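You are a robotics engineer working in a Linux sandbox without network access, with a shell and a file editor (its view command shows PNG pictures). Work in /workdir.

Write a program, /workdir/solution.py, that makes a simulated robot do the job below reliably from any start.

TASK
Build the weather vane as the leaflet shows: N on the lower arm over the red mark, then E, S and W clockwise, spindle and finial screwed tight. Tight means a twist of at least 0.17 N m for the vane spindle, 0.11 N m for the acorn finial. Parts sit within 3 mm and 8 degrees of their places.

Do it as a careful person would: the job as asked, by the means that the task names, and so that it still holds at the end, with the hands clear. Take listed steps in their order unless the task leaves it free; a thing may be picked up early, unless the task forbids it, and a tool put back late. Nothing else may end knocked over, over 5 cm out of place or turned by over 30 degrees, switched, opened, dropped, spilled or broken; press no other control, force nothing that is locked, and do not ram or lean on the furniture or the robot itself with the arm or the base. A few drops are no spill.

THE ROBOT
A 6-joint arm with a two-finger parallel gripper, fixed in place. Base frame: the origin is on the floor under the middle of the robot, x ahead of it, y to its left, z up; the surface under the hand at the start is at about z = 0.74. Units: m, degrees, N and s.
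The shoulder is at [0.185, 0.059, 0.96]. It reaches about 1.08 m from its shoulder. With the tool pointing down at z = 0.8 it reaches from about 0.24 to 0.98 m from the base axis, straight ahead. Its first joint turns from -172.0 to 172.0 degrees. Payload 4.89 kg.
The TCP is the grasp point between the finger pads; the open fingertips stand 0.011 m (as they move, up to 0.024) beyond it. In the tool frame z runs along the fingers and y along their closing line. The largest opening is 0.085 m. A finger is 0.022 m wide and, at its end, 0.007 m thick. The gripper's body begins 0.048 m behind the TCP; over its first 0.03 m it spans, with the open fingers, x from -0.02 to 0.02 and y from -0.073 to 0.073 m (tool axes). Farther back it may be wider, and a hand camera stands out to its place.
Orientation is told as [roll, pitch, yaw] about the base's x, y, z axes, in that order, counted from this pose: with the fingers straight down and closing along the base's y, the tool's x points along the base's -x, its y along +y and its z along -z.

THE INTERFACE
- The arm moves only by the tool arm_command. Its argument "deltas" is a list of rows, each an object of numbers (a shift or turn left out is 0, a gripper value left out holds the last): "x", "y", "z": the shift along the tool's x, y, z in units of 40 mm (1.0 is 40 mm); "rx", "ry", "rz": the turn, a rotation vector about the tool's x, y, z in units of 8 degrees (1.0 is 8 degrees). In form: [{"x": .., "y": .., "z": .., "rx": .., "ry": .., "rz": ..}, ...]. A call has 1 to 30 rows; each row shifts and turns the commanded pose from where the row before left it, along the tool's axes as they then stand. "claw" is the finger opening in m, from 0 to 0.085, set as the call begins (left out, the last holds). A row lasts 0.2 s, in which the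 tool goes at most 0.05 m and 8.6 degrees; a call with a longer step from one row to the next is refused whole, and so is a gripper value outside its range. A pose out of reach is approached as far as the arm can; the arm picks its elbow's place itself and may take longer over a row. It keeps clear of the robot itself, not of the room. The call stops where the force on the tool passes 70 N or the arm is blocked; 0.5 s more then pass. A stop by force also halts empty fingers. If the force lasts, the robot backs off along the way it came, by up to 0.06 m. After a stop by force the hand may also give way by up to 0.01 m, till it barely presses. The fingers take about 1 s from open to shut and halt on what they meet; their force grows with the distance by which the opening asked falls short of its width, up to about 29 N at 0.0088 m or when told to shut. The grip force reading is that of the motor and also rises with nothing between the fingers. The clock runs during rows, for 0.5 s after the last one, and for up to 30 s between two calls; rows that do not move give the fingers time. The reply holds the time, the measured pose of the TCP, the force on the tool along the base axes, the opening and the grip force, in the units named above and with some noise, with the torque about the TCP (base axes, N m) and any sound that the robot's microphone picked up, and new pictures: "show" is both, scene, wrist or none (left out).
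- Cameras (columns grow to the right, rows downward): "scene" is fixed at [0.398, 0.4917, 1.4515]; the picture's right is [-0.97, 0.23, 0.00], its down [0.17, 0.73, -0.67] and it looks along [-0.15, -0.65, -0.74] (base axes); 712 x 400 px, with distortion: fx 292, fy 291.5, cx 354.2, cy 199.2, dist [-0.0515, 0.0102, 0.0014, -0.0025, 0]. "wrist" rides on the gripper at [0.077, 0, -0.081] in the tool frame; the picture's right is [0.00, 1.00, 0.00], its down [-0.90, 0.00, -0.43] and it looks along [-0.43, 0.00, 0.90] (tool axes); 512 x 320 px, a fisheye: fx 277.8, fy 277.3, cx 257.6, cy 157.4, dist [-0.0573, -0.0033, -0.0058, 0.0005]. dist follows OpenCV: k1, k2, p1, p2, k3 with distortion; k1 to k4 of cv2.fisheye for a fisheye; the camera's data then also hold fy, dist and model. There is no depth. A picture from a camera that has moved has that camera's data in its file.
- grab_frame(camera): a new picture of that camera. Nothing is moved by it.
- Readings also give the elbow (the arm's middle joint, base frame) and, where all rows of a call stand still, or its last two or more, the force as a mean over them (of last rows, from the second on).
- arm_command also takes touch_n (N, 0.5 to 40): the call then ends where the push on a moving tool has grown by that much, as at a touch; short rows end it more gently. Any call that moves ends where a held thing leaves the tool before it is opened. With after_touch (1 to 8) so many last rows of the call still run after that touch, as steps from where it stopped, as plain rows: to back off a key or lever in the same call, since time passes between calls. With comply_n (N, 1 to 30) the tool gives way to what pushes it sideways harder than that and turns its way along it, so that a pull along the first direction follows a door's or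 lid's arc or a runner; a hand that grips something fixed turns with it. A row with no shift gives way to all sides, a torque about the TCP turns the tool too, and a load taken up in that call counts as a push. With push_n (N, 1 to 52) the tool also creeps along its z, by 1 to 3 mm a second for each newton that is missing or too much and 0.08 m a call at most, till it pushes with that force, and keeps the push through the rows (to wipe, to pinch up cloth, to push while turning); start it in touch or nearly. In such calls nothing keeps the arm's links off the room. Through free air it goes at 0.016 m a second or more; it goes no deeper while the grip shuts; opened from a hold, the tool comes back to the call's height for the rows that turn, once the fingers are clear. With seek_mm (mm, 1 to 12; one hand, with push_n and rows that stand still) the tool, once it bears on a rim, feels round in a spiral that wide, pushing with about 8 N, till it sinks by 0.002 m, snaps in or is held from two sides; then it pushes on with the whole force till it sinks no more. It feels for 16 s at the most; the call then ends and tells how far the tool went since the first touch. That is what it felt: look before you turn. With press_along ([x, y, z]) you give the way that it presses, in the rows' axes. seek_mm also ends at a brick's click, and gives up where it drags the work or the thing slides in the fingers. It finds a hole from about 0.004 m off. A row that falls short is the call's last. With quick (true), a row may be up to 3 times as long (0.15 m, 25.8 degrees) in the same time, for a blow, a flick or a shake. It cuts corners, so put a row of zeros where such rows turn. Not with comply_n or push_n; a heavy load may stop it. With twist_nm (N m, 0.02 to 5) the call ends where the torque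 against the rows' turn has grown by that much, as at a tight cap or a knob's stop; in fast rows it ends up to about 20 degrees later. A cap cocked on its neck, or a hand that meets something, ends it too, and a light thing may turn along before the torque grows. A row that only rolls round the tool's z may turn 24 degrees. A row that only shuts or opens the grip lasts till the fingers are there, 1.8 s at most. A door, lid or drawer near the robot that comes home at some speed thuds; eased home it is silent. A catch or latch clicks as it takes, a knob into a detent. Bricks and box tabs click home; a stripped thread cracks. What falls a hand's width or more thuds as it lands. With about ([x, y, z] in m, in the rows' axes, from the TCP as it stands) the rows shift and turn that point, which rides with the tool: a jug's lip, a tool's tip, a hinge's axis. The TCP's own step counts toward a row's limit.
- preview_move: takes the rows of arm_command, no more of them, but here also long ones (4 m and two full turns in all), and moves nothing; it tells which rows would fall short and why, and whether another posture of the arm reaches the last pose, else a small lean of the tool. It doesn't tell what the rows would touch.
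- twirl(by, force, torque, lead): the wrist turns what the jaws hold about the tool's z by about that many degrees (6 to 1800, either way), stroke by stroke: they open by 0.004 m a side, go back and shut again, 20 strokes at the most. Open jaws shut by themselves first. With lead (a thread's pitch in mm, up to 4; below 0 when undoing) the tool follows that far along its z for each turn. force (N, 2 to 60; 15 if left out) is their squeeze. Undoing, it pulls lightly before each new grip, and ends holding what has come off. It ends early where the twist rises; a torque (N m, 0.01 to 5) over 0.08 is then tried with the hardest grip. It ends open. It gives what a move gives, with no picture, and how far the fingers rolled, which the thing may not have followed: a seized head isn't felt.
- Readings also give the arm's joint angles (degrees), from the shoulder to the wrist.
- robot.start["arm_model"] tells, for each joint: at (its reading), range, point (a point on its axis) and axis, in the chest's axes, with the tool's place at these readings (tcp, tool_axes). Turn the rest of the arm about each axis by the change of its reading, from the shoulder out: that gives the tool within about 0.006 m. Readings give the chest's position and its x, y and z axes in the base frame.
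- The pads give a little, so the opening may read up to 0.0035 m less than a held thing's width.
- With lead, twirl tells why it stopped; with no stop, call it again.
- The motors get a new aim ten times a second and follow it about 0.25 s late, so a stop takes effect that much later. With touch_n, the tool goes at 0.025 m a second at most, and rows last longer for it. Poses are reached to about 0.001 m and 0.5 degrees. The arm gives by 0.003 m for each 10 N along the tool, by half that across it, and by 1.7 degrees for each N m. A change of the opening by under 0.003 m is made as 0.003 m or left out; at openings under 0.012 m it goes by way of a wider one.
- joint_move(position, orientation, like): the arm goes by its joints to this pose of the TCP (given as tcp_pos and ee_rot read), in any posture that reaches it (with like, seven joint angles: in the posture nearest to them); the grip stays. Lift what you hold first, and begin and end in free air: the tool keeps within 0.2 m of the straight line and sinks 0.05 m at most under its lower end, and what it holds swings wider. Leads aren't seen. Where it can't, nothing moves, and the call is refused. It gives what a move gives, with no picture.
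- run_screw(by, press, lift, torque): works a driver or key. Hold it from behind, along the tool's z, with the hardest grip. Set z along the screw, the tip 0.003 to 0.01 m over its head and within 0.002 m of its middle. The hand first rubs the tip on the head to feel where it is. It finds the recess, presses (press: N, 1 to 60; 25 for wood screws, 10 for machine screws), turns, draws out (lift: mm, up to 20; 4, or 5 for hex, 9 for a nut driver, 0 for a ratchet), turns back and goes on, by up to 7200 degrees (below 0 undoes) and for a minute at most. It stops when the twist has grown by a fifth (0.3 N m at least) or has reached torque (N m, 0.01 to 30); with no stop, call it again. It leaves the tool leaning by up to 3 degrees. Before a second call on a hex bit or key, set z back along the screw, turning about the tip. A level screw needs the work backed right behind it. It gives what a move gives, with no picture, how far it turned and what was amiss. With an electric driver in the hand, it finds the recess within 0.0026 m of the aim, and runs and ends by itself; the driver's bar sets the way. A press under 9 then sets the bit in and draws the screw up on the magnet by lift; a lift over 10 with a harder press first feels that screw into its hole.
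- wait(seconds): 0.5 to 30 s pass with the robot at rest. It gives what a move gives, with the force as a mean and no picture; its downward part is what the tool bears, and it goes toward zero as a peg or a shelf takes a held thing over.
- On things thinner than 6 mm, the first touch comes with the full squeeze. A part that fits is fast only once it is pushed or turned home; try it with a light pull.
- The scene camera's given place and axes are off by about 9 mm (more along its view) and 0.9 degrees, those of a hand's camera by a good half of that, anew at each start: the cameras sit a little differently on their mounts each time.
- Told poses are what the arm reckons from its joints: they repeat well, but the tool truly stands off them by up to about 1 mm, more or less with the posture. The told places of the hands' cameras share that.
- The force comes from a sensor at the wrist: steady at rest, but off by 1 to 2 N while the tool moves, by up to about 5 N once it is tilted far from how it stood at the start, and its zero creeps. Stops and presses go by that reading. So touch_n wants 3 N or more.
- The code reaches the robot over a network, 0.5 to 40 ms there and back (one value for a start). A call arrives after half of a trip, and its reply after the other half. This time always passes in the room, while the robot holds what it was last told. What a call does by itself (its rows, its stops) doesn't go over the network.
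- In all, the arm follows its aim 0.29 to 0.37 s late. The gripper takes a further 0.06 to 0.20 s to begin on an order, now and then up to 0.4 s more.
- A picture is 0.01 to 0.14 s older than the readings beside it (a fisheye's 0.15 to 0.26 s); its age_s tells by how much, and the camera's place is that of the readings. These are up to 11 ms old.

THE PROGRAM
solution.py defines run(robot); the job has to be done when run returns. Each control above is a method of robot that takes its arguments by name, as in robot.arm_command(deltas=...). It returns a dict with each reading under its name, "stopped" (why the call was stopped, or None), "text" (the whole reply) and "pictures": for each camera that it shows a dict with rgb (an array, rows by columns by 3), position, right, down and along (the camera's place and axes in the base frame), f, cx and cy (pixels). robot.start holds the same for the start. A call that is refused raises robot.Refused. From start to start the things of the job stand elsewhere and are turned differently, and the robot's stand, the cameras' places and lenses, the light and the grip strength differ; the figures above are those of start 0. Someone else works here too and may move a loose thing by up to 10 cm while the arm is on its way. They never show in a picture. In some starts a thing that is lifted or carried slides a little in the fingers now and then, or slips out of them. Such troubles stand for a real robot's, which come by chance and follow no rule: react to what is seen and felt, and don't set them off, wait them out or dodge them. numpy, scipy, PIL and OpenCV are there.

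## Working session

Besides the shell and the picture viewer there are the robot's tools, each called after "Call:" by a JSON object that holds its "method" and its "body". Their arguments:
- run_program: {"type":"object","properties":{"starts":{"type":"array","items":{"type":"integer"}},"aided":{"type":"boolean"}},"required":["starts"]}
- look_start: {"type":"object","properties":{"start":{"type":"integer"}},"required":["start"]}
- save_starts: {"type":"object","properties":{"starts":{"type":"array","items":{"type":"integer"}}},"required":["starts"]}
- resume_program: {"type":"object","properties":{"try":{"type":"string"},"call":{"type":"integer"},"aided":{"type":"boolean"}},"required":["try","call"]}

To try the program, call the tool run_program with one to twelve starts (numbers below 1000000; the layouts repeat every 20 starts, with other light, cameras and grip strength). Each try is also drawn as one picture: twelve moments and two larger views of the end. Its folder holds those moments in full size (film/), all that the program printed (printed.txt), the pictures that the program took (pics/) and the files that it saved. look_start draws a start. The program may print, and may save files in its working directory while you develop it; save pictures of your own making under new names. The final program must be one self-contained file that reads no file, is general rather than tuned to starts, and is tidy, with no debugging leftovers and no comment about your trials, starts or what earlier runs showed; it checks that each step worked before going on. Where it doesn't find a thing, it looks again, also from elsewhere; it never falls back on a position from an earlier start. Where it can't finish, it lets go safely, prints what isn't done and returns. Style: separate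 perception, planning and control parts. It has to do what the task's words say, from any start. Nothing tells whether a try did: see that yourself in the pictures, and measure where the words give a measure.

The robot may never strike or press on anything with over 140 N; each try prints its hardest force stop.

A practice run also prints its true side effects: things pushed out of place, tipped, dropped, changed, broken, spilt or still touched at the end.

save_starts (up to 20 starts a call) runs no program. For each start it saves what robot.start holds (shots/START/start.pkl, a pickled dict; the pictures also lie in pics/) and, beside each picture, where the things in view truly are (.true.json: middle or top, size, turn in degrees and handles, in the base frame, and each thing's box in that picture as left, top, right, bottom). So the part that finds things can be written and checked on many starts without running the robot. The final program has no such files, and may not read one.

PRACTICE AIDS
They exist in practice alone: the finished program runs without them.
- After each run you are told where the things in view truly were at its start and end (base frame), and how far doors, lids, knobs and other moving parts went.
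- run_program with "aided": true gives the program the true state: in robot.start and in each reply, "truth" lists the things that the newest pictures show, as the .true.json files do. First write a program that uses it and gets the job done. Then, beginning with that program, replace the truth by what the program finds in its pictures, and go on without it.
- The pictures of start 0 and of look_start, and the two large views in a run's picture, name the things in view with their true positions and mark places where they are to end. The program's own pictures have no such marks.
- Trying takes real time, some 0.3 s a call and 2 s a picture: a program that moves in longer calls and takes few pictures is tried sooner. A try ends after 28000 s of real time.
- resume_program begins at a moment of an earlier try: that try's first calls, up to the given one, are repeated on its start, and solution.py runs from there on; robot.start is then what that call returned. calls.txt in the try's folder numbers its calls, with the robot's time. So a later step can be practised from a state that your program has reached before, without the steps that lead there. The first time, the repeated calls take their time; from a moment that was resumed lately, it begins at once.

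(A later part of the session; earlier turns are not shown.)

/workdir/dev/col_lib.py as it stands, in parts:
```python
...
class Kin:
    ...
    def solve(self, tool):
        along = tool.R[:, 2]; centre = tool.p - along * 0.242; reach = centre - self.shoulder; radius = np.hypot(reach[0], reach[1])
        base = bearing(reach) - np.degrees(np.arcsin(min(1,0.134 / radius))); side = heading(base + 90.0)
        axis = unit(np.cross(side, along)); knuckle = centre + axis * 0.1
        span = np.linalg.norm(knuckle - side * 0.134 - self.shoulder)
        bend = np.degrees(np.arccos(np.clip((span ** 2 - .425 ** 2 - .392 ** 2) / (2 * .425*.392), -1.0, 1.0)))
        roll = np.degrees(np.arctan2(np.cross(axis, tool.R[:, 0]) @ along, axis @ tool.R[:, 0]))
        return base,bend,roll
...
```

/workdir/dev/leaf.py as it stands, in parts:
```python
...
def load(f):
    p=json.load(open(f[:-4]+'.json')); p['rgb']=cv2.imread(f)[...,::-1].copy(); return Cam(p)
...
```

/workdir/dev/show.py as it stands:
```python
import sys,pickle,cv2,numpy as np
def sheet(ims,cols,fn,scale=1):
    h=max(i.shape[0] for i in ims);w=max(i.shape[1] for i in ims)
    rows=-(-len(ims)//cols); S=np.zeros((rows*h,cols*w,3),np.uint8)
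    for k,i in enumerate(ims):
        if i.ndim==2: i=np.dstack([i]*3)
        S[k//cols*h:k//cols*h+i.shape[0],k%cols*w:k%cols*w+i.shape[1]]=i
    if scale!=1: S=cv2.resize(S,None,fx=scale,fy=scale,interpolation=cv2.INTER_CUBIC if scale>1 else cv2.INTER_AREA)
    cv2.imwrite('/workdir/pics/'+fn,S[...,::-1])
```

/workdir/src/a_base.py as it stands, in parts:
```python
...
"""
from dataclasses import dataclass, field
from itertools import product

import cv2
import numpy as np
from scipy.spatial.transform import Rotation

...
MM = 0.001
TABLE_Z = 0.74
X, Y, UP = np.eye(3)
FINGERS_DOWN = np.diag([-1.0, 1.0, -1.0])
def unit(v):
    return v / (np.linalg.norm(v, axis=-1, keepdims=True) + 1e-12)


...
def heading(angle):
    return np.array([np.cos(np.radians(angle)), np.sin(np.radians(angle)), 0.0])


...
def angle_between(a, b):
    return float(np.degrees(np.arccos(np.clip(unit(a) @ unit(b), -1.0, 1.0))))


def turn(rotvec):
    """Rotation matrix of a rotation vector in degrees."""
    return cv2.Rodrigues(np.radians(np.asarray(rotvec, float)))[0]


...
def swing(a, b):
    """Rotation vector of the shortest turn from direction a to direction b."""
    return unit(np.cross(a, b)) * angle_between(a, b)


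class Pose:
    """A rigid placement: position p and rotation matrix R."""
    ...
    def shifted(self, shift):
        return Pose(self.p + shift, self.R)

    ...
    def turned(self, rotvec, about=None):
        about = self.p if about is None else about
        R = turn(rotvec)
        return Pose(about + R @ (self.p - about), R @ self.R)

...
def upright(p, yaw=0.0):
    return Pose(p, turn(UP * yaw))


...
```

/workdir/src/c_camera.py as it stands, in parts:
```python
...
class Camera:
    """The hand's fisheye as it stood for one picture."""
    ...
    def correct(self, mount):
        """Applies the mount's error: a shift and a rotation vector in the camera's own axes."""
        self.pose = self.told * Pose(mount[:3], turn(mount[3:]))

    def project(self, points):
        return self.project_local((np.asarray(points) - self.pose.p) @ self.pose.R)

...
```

View /workdir/pics/a.png

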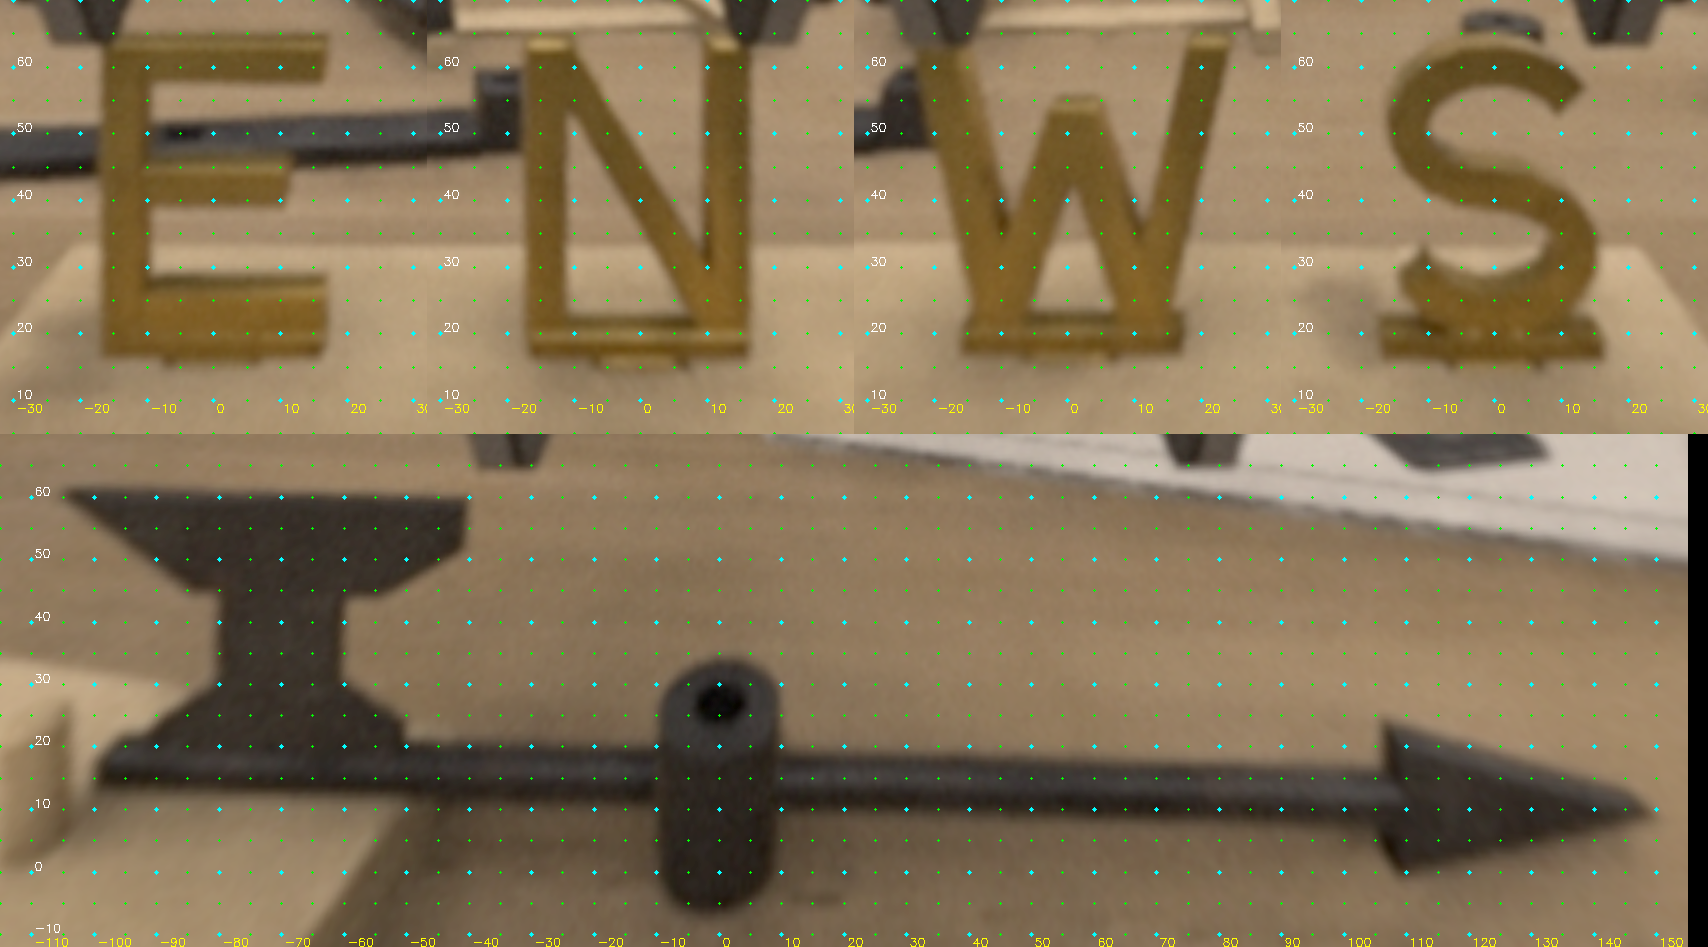

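View /workdir/pics/b.png

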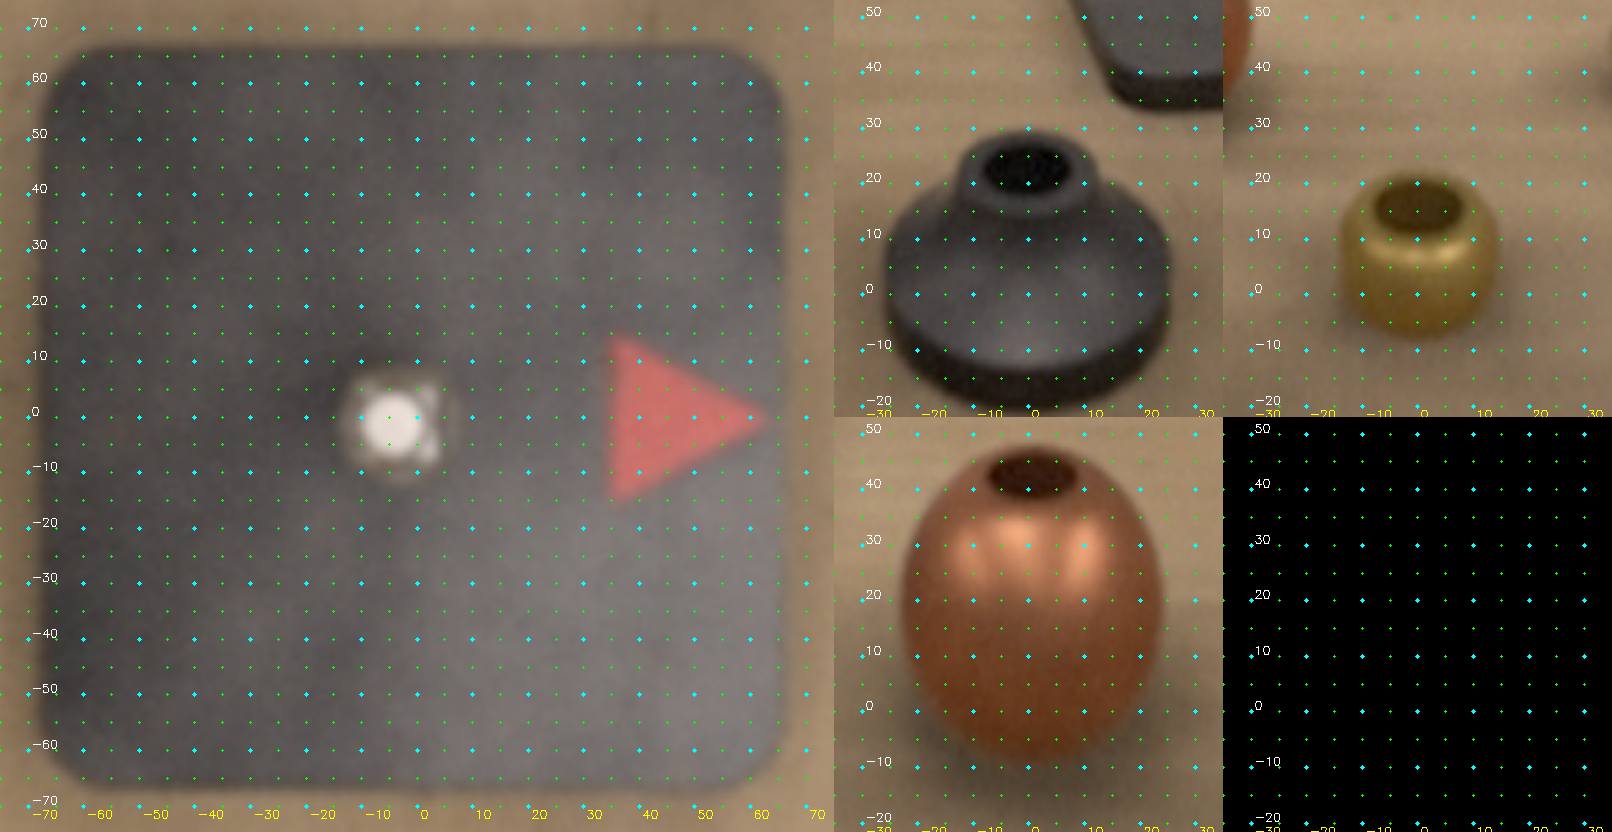

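```bash
cd /workdir/src; cat > b_kit.py <<'E'


# ======================================================================================================================
# The kit: every part is a set of convex pieces, with its origin at the bottom of its hole or tenon and z up as built
# ======================================================================================================================

def lathe(*profile, sides=24):
    """Solid of revolution through (radius, height) pairs."""
    return np.vstack([[heading(a) * r + UP * z for a in np.arange(sides) * 360 / sides] for r, z in profile]) * MM


def block(xs, ys, zs):
    return np.array(list(product(xs, ys, zs)), float) * MM


def plate(outline, thickness):
    """Upright plate with an outline in x and z."""
    return np.array([(x, y, z) for x, z in outline for y in (-thickness / 2, thickness / 2)], float) * MM


def ball(radius, height):
    heights = radius * np.sin(np.linspace(-1, 1, 11) * np.arcsin(height / 2 / radius))
    return lathe(*[(np.sqrt(radius ** 2 - z ** 2), z + height / 2) for z in heights])


def letter(*strokes):
    """A letter on its bar and tenon; each stroke is a convex outline in x and z."""
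    return [block((-6, 6), (-3, 3), (0, 16)), block((-17, 17), (-3, 3), (16, 20))] + [plate(s, 6) for s in strokes]


def bar(x0, x1, z0, z1):
    return list(product((x0, x1), (z0, z1)))


def slant(x0, z0, x1, z1, half):
    return [(x0 - half, z0), (x0 + half, z0), (x1 - half, z1), (x1 + half, z1)]


def bent(*spine):
    """Strokes, 6 mm wide, along a curved line."""
    spine = np.array(spine, float)
    side = unit(np.gradient(spine, axis=0))[:, ::-1] * (3, -3)
    return [np.vstack([spine[i:i + 2] + side[i:i + 2], spine[i:i + 2] - side[i:i + 2]]) for i in range(len(spine) - 1)]


def skin(piece, spacing):
    """Points that cover the surface of a convex piece about evenly."""
    points = []
    for a, b, c in piece[ConvexHull(piece).simplices]:
        n = int(max(np.linalg.norm(b - a), np.linalg.norm(c - a), np.linalg.norm(c - b)) / spacing * 2) + 1
        u, v = np.triu_indices(n + 1)
        points.append(a + np.outer(u, b - a) / n + np.outer(n - v, c - a) / n)
    points = np.vstack([piece] + points)
    return points[np.unique(np.round(points / spacing), axis=0, return_index=True)[1]]


@dataclass(frozen=True)
class Grip:
    """Where the pads take a part (mm): the point between them, their closing line, the width there, and how far the
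    fingertips should reach past that point."""
    point: tuple
    axis: tuple
    width: float
    depth: float


@dataclass(eq=False)
class Kind:
    """A sort of part. Its rests are the turns about its x axis in which it can lie on the table."""
    name: str
    tone: str
    pieces: list
    grips: tuple = ()
    rests: tuple = (0,)
    round: bool = False
    reversible: bool = False
    spacing: float = 3 * MM

    @cached_property
    def cloud(self):
        return np.vstack([skin(piece, self.spacing) for piece in self.pieces])

    @cached_property
    def corners(self):
        return np.vstack(self.pieces)

    @cached_property
    def middle(self):
        return (self.corners.min(0) + self.corners.max(0)) / 2

    @cached_property
    def radius(self):
        return float(np.linalg.norm(self.corners - self.middle, axis=1).max())

    def resting(self, rest, place=(0.0, 0.0), yaw=0.0):
        """The pose in which the part lies on the table with its middle over the place."""
        R = turn(UP * yaw) @ turn(X * rest)
        p = np.array([place[0], place[1], 0.0]) - R @ self.middle
        p[2] = TABLE_Z - (self.corners @ R[2]).min()
        return Pose(p, R)


@dataclass(eq=False)
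class Thing:
    kind: Kind
    pose: Pose

    @property
    def middle(self):
        return self.pose(self.kind.middle)

    @property
    def cloud(self):
        return self.pose(self.kind.cloud)


def round_part(name, tone, pieces, grip, rests, reversible=True):
    height, width, depth = grip
    return Kind(name, tone, pieces, (Grip((0, 0, height), Y, width, depth),), rests, round=True, reversible=reversible)


def letter_part(name, pieces):
    return Kind(name, "brass", pieces, (Grip((0, 0, 48), Y, 6, 12), Grip((0, 0, 21), X, 34, 4)), (0, 90, -90))


PLATE = np.array([heading(quarter + a) * 14 + heading(quarter + 45) * 54 * np.sqrt(2) + UP * z
                  for quarter in (0, 90, 180, 270) for a in range(0, 91, 18) for z in (0, 12)]) * MM
FOOT = Kind("foot", "iron", [PLATE, lathe((7.8, 12), (7.8, 92)), block((-5.5, 5.5), (-5.5, 5.5), (92, 106)),
                             lathe((4, 106), (4, 125), sides=12)], spacing=4 * MM)
MARK = Kind("red mark", "copper", [np.array([(x, y, z) for x, y in ((35, -15.5), (35, 15.5), (65, 0))
                                             for z in (12, 12.3)]) * MM])
SKIRT = round_part("iron skirt", "iron", [lathe((26, 0), (26, 6), (21, 10), (13, 15)), lathe((13, 15), (12.5, 22))],
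                   (3.5, 52, 2.3), (0, 180, 130), reversible=False)
LARGE_BALL = round_part("large copper ball", "copper", [ball(24, 42)], (21, 48, 8), (0, 90))
COLLAR = round_part("wide brass collar", "brass", [lathe((12, 0), (14.5, 4), (14.5, 11), (12, 15))],
                    (7.5, 29, 6), (0, 90))
ARM = Kind("compass arm", "iron", [block((-94, 94), (-11, 11), (0, 8)), block((94, 116), (-8.5, 8.5), (0, 20)),
                                   block((-116, -94), (-8.5, 8.5), (0, 20))], (Grip((0, 0, 4), Y, 22, 2.8),))
WASHER = round_part("iron washer", "iron", [lathe((15.6, 0), (15.6, 8))], (4, 31, 2.8), (0,))
SPINDLE = Kind("spindle", "iron", [lathe((12, 0), (12, 30)), lathe((4, 30), (4, 98), sides=12),
                                   lathe((3, 98), (3, 107), sides=12)],
               (Grip((0, 0, 51), Y, 8, 11), Grip((0, 0, 20), Y, 24, 7)), (0, 90), round=True)
NORTH = letter_part("letter N", letter(bar(-17, -11, 20, 63), bar(11, 17, 20, 63), slant(13.3, 20, -13.3, 63, 3.7)))
EAST = letter_part("letter E", letter(bar(-17, -11, 20, 63), bar(-11, 17, 20, 26), bar(-11, 11.5, 38.5, 44.5),
                                      bar(-11, 17, 57, 63)))
SOUTH = letter_part("letter S", letter(*bent((12, 55), (7, 59), (0, 60), (-7, 59), (-12, 55.5), (-13, 50), (-10, 45),
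                                             (10, 38), (13, 33), (12, 27), (7, 23.5), (0, 23), (-7, 24), (-12, 28))))
WEST = letter_part("letter W", letter(slant(-10.5, 20, -21.3, 63, 3.2), slant(-10.5, 20, 0, 54, 3.2),
                                      slant(10.5, 20, 0, 54, 3.2), slant(10.5, 20, 21.3, 63, 3.2)))
SMALL_BALL = round_part("small copper ball", "copper", [ball(16, 28)], (14, 32, 6), (0, 90))
RING = round_part("small brass ring", "brass", [lathe((8, 0), (10, 2.5), (10, 5.5), (8, 8))], (4, 20, 2.8), (0,))
ARROW = Kind("vane arrow", "iron",
             [lathe((10, 0), (10, 26)), lathe((3, -100), (3, 108), sides=10) @ turn(Y * 90).T + UP * 13 * MM,
              plate([(107, 1.5), (107, 24.5), (150, 13)], 4),
              plate([(-90, 15), (-50, 15), (-50, 20), (-60, 27), (-80, 27), (-90, 20)], 4),
              plate(bar(-80, -60, 27, 42), 4), plate([(-84, 42), (-54, 42), (-40, 50), (-40, 56), (-107, 56)], 4)],
             (Grip((0, 0, 16), Y, 20, 10), Grip((0, 0, 23), X, 20, 3)), (0, 90, -90))
FINIAL = round_part("acorn finial", "brass",
                    [lathe((8, 0), (9, 1.5), (9, 4), (7, 10)),
                     lathe((7, 10), (10, 13), (11.6, 16.5), (12, 20), (11, 24), (8.5, 28.5), (5.5, 32.5)),
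                     lathe((5.5, 32.5), (0.7, 41))], (19.5, 24, 7), (0, 83), reversible=False)
LETTERS = (SOUTH, NORTH, WEST, EAST)
LEAFLET = Kind("leaflet", "white", [np.array([(x, y + s * 0.47, 15 + s * 0.883) for x in (-210, 210)
                                              for y in (0, 8) for s in (0, 300)]) * MM], spacing=10 * MM)
E
python3 - <<'E'
s=open('/workdir/src/a_base.py').read()
s=s.replace("from dataclasses import dataclass, field\n","from dataclasses import dataclass\nfrom functools import cached_property, lru_cache\n").replace("from scipy.spatial.transform","from scipy.spatial import ConvexHull, cKDTree\nfrom scipy.spatial.transform")
open('/workdir/src/a_base.py','w').write(s)
E
cat >> b_kit.py <<'E'

# The gripper in the tool frame, as boxes (low corner, high corner).
EYE = Pose((0.077, 0.0, -0.081), np.array([(0, 1, 0), (-0.9026, 0, -0.4305), (-0.4305, 0, 0.9026)]).T)
MAX_OPENING = 0.085


def fingertip(opening):
    """How far the fingertips stand beyond the TCP."""
    return float(np.interp(opening / MM, (0, 12, 25, 40, 55, 70, 85), (23.8, 24.4, 24, 22.4, 19.6, 15.9, 10.5))) * MM


def finger_boxes(opening):
    inner, tip = opening / 2 / MM, fingertip(opening) / MM
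    right = np.array([((-11, inner, tip - 12), (11, inner + 7.5, tip)),
                      ((-11, inner, tip - 38), (11, inner + 13, tip - 12)),
                      ((-14, inner + 2, tip - 52), (14, inner + 26, tip - 37)),
                      ((-20, inner + 8, -60), (20, inner * 0.6 + 46, tip - 50))]) * MM
    left = right * (1, -1, 1)
    return np.sort(np.vstack([right, left]), axis=1)


def hand_boxes(opening):
    span = 63 + 10 * opening / MAX_OPENING
    body = np.array([((-20, -span, -78), (20, span, -48)), ((-38, -44, -150), (38, 44, -78)),
                     ((-46, -46, -300), (46, 46, -150)), ((55, -22, -120), (108, 22, -66))]) * MM
    return np.vstack([finger_boxes(opening), body])
E
cat > d_see.py <<'E'


def ramp(values, low, high):
    return np.clip((values - low) / (high - low), 0.0, 1.0)


def sample(image, pixels):
    """Bilinear values of an image at an array of (column, row) pairs; zero outside it."""
    flat = np.asarray(pixels, np.float32).reshape(-1, 2)
    padded = np.zeros((len(flat) // 1024 + 1, 1024, 2), np.float32)
    padded.reshape(-1, 2)[:len(flat)] = flat
    values = cv2.remap(image, padded, None, cv2.INTER_LINEAR)
    return values.reshape(-1, *image.shape[2:])[:len(flat)].reshape(np.shape(pixels)[:-1] + image.shape[2:])


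def disc(radius):
    return cv2.getStructuringElement(cv2.MORPH_ELLIPSE, (2 * radius + 1, 2 * radius + 1))


def contours(camera, pieces, pose, step=3.0):
    """For each convex piece the points of its outline, about step pixels apart: in the room and in the picture."""
    view = unit(pose(np.vstack(pieces).mean(0)) - camera.pose.p)
    frame = turn(swing(UP, view))
    loops = []
    for piece in pieces:
        corners = pose(piece)
        local = (corners - camera.pose.p) @ frame
        flat = local[:, :2] / np.maximum(local[:, 2:], 1e-3)
        order = cv2.convexHull(np.float32(flat * 1000), returnPoints=False)[:, 0]
        order = np.append(order, order[0])
        length = np.append(0, np.cumsum(np.linalg.norm(np.diff(camera.project(corners[order]), axis=0), axis=1)))
        marks = np.union1d(length, np.arange(0, length[-1], step))
        points = np.stack([np.interp(marks, length, corners[order, i]) for i in range(3)], axis=1)
        loops.append((points, camera.project(points)))
    return loops


def paint(shape, loops):
    mask = np.zeros(shape, np.uint8)
    for _, pixels in loops:
        cv2.fillPoly(mask, [np.int32(np.round(pixels * 16))], 1, shift=4)
    return mask


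class Picture:
    """A picture of the hand camera, with its colours told against the table's wood."""

    def __init__(self, data, tool, opening, load=None):
        self.camera = Camera(data)
        self.rgb = np.float32(data["rgb"])
        self.shape = self.rgb.shape[:2]
        self.tool, self.opening, self.load = tool, opening, load

    def mount(self, error, margin):
        """Takes on the camera's calibration and marks the pixels that the hand leaves free."""
        self.camera.correct(error)
        rows, columns = np.indices(self.shape)
        in_lens = np.hypot(columns - self.camera.middle[0], rows - self.camera.middle[1]) < 0.92 * self.camera.focal[0]
        boxes = [np.array(list(product(*box.T))) for box in finger_boxes(self.opening)]
        hidden = paint(self.shape, [contours(self.camera, [box], self.tool, 12)[0] for box in boxes])
        self.unhidden = np.float32(in_lens & (cv2.dilate(hidden, disc(margin)) == 0))
        self.unhidden[[0, 1, -2, -1]] = self.unhidden[:, [0, 1, -2, -1]] = 0
        self.free = self.unhidden * (1 - self.covered_by([self.load] if self.load else [], 8))

    def covered_by(self, things, margin=1):
        loops = [loop for t in things if self.faces(t) for loop in contours(self.camera, t.kind.pieces, t.pose, 12)]
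        return cv2.dilate(paint(self.shape, loops), disc(margin))

    def faces(self, thing):
        return angle_between(thing.middle - self.camera.pose.p, self.camera.pose.R[:, 2]) < 65

    def develop(self, wood):
        """Makes, for each material, a map of how much a pixel is of it (tones) and one that drops at its rim (edges)."""
        smooth = cv2.GaussianBlur(self.rgb, (0, 0), 0.7)
        for _ in range(2):
            r, g, b = np.moveaxis(smooth / wood, 2, 0)
            level = (r + g) / 2 + 6
            yellow, red = ((r + g) / 2 - b) / level, (r - g) / level
            like_wood = (abs(yellow) < 0.13) & (abs(red) < 0.08) & (level > 30) & (self.free > 0)
            fine = smooth[like_wood & (smooth[..., 0] < 245)]
            if len(fine) > 5000:
                wood = np.float32(np.median(fine / fine[:, 1:2], axis=0))
        light = local_mean(r, like_wood)
        for _ in range(2):
            light = local_mean(r, like_wood & (r > 0.8 * light) & (r < 1.15 * light))
        shade = r / light
        copper = ramp(red, 0.12, 0.26)
        brass = ramp(yellow, 0.12, 0.28) * (1 - copper)
        grey = ramp(-yellow, 0.12, 0.28)
        iron = np.maximum(ramp(-shade, -0.8, -0.55), grey * ramp(-shade, -1.0, -0.85)) * (1 - brass) * (1 - copper)
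        pale = ramp(shade, 1.1, 1.22) * (1 - brass) * (1 - copper)
        self.tones = {"iron": iron, "brass": brass, "copper": copper, "pale": pale, "wood": np.float32(like_wood),
                      "white": grey * ramp(shade, 0.6, 0.85)}
        r, g, b = np.moveaxis(cv2.GaussianBlur(self.rgb, (0, 0), 0.6) / wood / light[..., None], 2, 0)
        self.edges = {"iron": 0.35 * b - r, "brass": (r + g) / 2 - b, "copper": r - g, "white": b - r}
        return wood


def local_mean(values, chosen):
    """Smooth mean of the chosen pixels, carried on over the gaps between them."""
    small = cv2.resize(np.dstack([values * chosen, chosen]).astype(np.float32), None, fx=0.25, fy=0.25,
                       interpolation=cv2.INTER_AREA)
    both = cv2.GaussianBlur(small, (0, 0), 3) + 0.02 * cv2.GaussianBlur(small, (0, 0), 12) + (1e-4, 1e-6)
    return cv2.resize(np.float32(both[..., 0] / both[..., 1]), values.shape[::-1], interpolation=cv2.INTER_LINEAR)


def wood_colour(picture):
    """The table's colour, with green as one: the warmer half of what lies under the hand."""
    patch = np.array(list(product(*[np.linspace(-0.15, 0.15, 60)] * 2, [0.0]))) + (*picture.tool.p[:2], TABLE_Z)
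    pixels = picture.camera.project(patch)
    colours = sample(picture.rgb, pixels)[sample(picture.free, pixels) > 0.99]
    colours = colours[(colours[:, 1] > 25) & (colours[:, 0] < 245)]
    warmth = colours[:, 0] / (colours[:, 2] + 1)
    colours = colours[(warmth > np.percentile(warmth, 60)) & (warmth < np.percentile(warmth, 97))]
    return np.float32(np.median(colours / colours[:, 1:2], axis=0))


def edge_offsets(picture, thing, reach, free):
    """Where the picture's edges lie against a thing's outline.

    Gives for each outline point: its place, the outward pixels per metre that it moves, the edge's outward offset in
    pixels, and a weight."""
    camera = picture.camera
    loops = contours(camera, thing.kind.pieces, thing.pose)
    solid = np.float32(paint(picture.shape, loops))
    points = np.vstack([(p[1:] + p[:-1]) / 2 for p, _ in loops])
    steps = np.vstack([np.diff(uv, axis=0) for _, uv in loops])
    normal = unit(steps[:, ::-1] * (1, -1))
    pixels = camera.project(points)
    seen = (sample(solid, pixels + 2.2 * normal) < 0.3) & (sample(free, pixels + 2 * normal) > 0.99) \
        & (sample(free, pixels - 2 * normal) > 0.99)
    points, steps, normal, pixels = points[seen], steps[seen], normal[seen], pixels[seen]
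    offsets = np.arange(-reach - 1.5, reach + 1.6, 0.5)
    across = pixels[:, None] + offsets[:, None] * normal[:, None]
    sideways = unit(steps)[:, None] * 0.8
    profile = sum(sample(picture.edges[thing.kind.tone], across + k * sideways) for k in (-1, 0, 1)) / 3
    drop = (profile[:, :-4] - profile[:, 4:]) * (sample(free, across[:, 2:-2]) > 0.5)
    best = 1 + np.argmax((drop * np.exp(-0.5 * (offsets[2:-2] / reach) ** 2))[:, 1:-1], axis=1)
    before, peak, after = (drop[np.arange(len(best)), best + k] for k in (-1, 0, 1))
    fraction = np.clip(0.5 * (before - after) / np.minimum(before - 2 * peak + after, -1e-6), -1, 1)
    offset = offsets[2:-2][best] + 0.5 * fraction
    weight = ramp(peak, 0.03, 0.12) * np.linalg.norm(steps, axis=1) / 3
    slope = np.stack([((camera.project(points + axis * 1e-4) - pixels) * normal).sum(1) / 1e-4 for axis in np.eye(3)], 1)
    return points, slope, offset, weight


def robust_step(jacobian, offset, weight, scale, prior_offset, prior_sigma):
    """Least-squares step that fits the offsets, heeds the priors and pays little attention to strays."""
    step = np.zeros(jacobian.shape[1])
    for spread in (3 * scale, 1.5 * scale, scale, scale):
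        w = weight / (1 + ((offset - jacobian @ step) / spread) ** 2) ** 2
        step = np.linalg.solve(jacobian.T * w @ jacobian + np.diag(prior_sigma ** -2.0),
                               jacobian.T * w @ offset + prior_offset / prior_sigma ** 2)
    return step


def fit(thing, pictures, slack, reaches=(6, 3, 2), masks=None):
    """Moves a thing so that its outline meets the edges in the pictures.

    slack holds how far it may be expected to shift along x, y, z and turn about them. Gives the moved thing and the
    share of its visible outline that lies on an edge."""
    masks = masks or [p.free for p in pictures]
    slack = np.array(slack, float) + 1e-7
    moved, total, support = Thing(thing.kind, thing.pose), np.zeros(6), 0.0
    for reach in reaches:
        found = [edge_offsets(p, moved, reach, m) for p, m in zip(pictures, masks) if p.faces(moved)]
        if sum(len(f[0]) for f in found) < 6:
            return moved, 0.0
        points, slope, offset, weight = (np.concatenate(part) for part in zip(*found))
        jacobian = np.hstack([slope, np.radians(np.cross(points - moved.middle, slope)), np.ones((len(offset), 1))])
        step = robust_step(jacobian, offset, weight, 0.4 + reach / 4, np.append(-total, 0), np.append(slack, 0.1))
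        moved = Thing(thing.kind, moved.pose.turned(step[3:6], moved.middle).shifted(step[:3]))
        total += step[:6]
        support = float(np.mean((abs(offset - jacobian @ step) < 1) & (weight > 0)))
    return moved, support


def calibrate(foot, pictures):
    """Finds how the camera sits on its mount, together with the foot's pose, from pictures of the foot."""
    error = np.zeros(6)
    sigma = np.array([0.006] * 3 + [0.8] * 3 + [0.02, 0.02, 0.0007, 5.0, 0.3, 0.3])
    for reach in (22, 16, 10, 6, 4, 3, 2, 2):
        rows = []
        for picture in pictures:
            picture.mount(error, 10)
            eye = picture.camera.pose
            for column, kind in enumerate((FOOT, MARK)):
                points, slope, offset, weight = edge_offsets(picture, Thing(kind, foot), reach, picture.free)
                local = slope @ eye.R
                rows.append(np.column_stack([-local, -np.radians(np.cross((points - eye.p) @ eye.R, local)), slope,
                                             np.radians(np.cross(points - foot.p, slope)[:, 2]),
                                             np.tile(np.eye(2)[column], (len(offset), 1)), offset, weight]))
        rows = np.vstack(rows)
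        prior = np.concatenate([-error, [0, 0, TABLE_Z - foot.p[2], 0, 0, 0]])
        step = robust_step(rows[:, :12], rows[:, 12], rows[:, 13], 0.3 + reach / 5, prior, sigma)
        error += step[:6]
        foot = foot.turned(UP * step[9]).shifted(step[6:9])
    misfit = abs(rows[:, 12] - rows[:, :12] @ step)[rows[:, 13] > 0.3]
    return error, foot, float(np.median(misfit))
E
cat > ../dev/dv.py <<'E'
import sys,pickle,glob,time,os
sys.path.insert(0,'/workdir/dev')
from show import sheet
for f in sorted(glob.glob('/workdir/src/[a-z]_*.py')): exec(compile(open(f).read(),f,'exec'))
np.set_printoptions(precision=2,suppress=True,linewidth=170)
def pose_of(o): return Pose(o['tcp_pos'],Rotation.from_euler('xyz',o['ee_rot'],degrees=True).as_matrix()@FINGERS_DOWN)
def pics_of(L,err=np.zeros(6),margin=18,wood=None):
    P=[Picture(l['pic'],pose_of(l['o']),l['o']['width']) for l in L]
    for p in P: p.mount(err,margin)
    if wood is None: wood=wood_colour(P[0])
    for p in P: p.develop(wood)
    return P
def overlay(p,things,k=2,gam=0.7,mask=True):
    im=cv2.resize(np.uint8(255*(p.rgb/255)**gam),None,fx=k,fy=k,interpolation=cv2.INTER_CUBIC)
    if mask:
        c,_=cv2.findContours(cv2.resize(np.uint8(p.free),None,fx=k,fy=k,interpolation=cv2.INTER_NEAREST),cv2.RETR_LIST,cv2.CHAIN_APPROX_NONE); cv2.drawContours(im,c,-1,(255,0,255),1)
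    for t in things:
        if not p.faces(t): continue
        for _,uv in contours(p.camera,t.kind.pieces,t.pose):
            cv2.polylines(im,[np.int32(((uv+0.5)*k-0.5)*16)],False,(0,255,255),1,cv2.LINE_AA,4)
    return im
E
cd ../dev; cat > t.py <<'E'
from dv import *
out={}
for s in (0,1,2,5,7,8,9,10,11,13,14,16):
    D=pickle.load(open(f'../runs/014_start{s}/log.pkl','rb')); t0=time.time(); P=pics_of(D['log'][10:])
    f=[t for t in D['things'] if t['name']=='vane foot'][0]; F=upright([f['centre'][0]+0.005,f['centre'][1]-0.004,0.74],f['yaw']+2)
    e,G,m=calibrate(F,P); out[s]=(e,G.p,G.yaw)
    print(s,e*[1000,1000,1000,1,1,1],(G.p-[*f['centre'][:2],.74])*1000,round(G.yaw-f['yaw'],2),round(m,3),round(time.time()-t0,1))
    if s==13:
        for p in P: p.mount(e,0)
        sheet([overlay(p,[Thing(FOOT,G),Thing(MARK,G)]) for p in P[3:7]],2,'a.png',0.9)
pickle.dump(out,open('cal.pkl','wb'))
E
python3 t.py
```

```text
0 [ 4.17  5.34  1.23 -0.47 -0.29  0.2 ] [ 0.01 -0.47 -0.5 ] 0.01 0.205 0.5
1 [ 1.99 -1.45 -5.06  0.33 -0.24  0.03] [-0.28 -0.51 -0.47] -0.26 0.182 0.6
2 [-1.18 -1.23 -4.   -0.36 -0.17  0.01] [ 0.94 -0.18 -0.1 ] -0.02 0.205 0.9
5 [ 2.51 -0.58 -6.62  0.17  0.2  -0.16] [ 0.66  0.53 -0.09] 0.44 0.186 0.6
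7 [-2.53 -1.16 -0.63  0.26  0.16 -0.44] [ 0.07 -1.39  0.15] -0.38 0.195 0.6
8 [-0.19  3.28 11.01  0.12 -0.46  0.36] [-0.47  0.42  0.12] -0.54 0.21 0.6
9 [  6.03  -1.02 -17.42  -0.26   0.12   0.07] [ 0.21 -0.83 -0.14] -0.26 0.24 0.6
10 [  2.83   2.08 -11.2   -0.06  -0.33  -0.41] [ 0.98 -0.21  0.25] 0.08 0.213 0.6
11 [-3.14 -1.35  1.88 -0.81 -0.12 -0.01] [-0.37 -0.76  0.3 ] 0.08 0.169 0.5
13 [-2.82  0.57 -4.22 -0.23  0.37 -0.35] [ 0.53  0.54 -0.56] 0.57 0.176 0.5
14 [-3.09 -5.5  -0.43  0.32 -0.17 -0.34] [0.29 0.38 0.29] -0.04 0.239 0.7
16 [-0.01  4.54  7.74 -0.84 -0.05 -0.11] [ 0.42 -0.09 -0.35] -0.17 0.211 0.7
```

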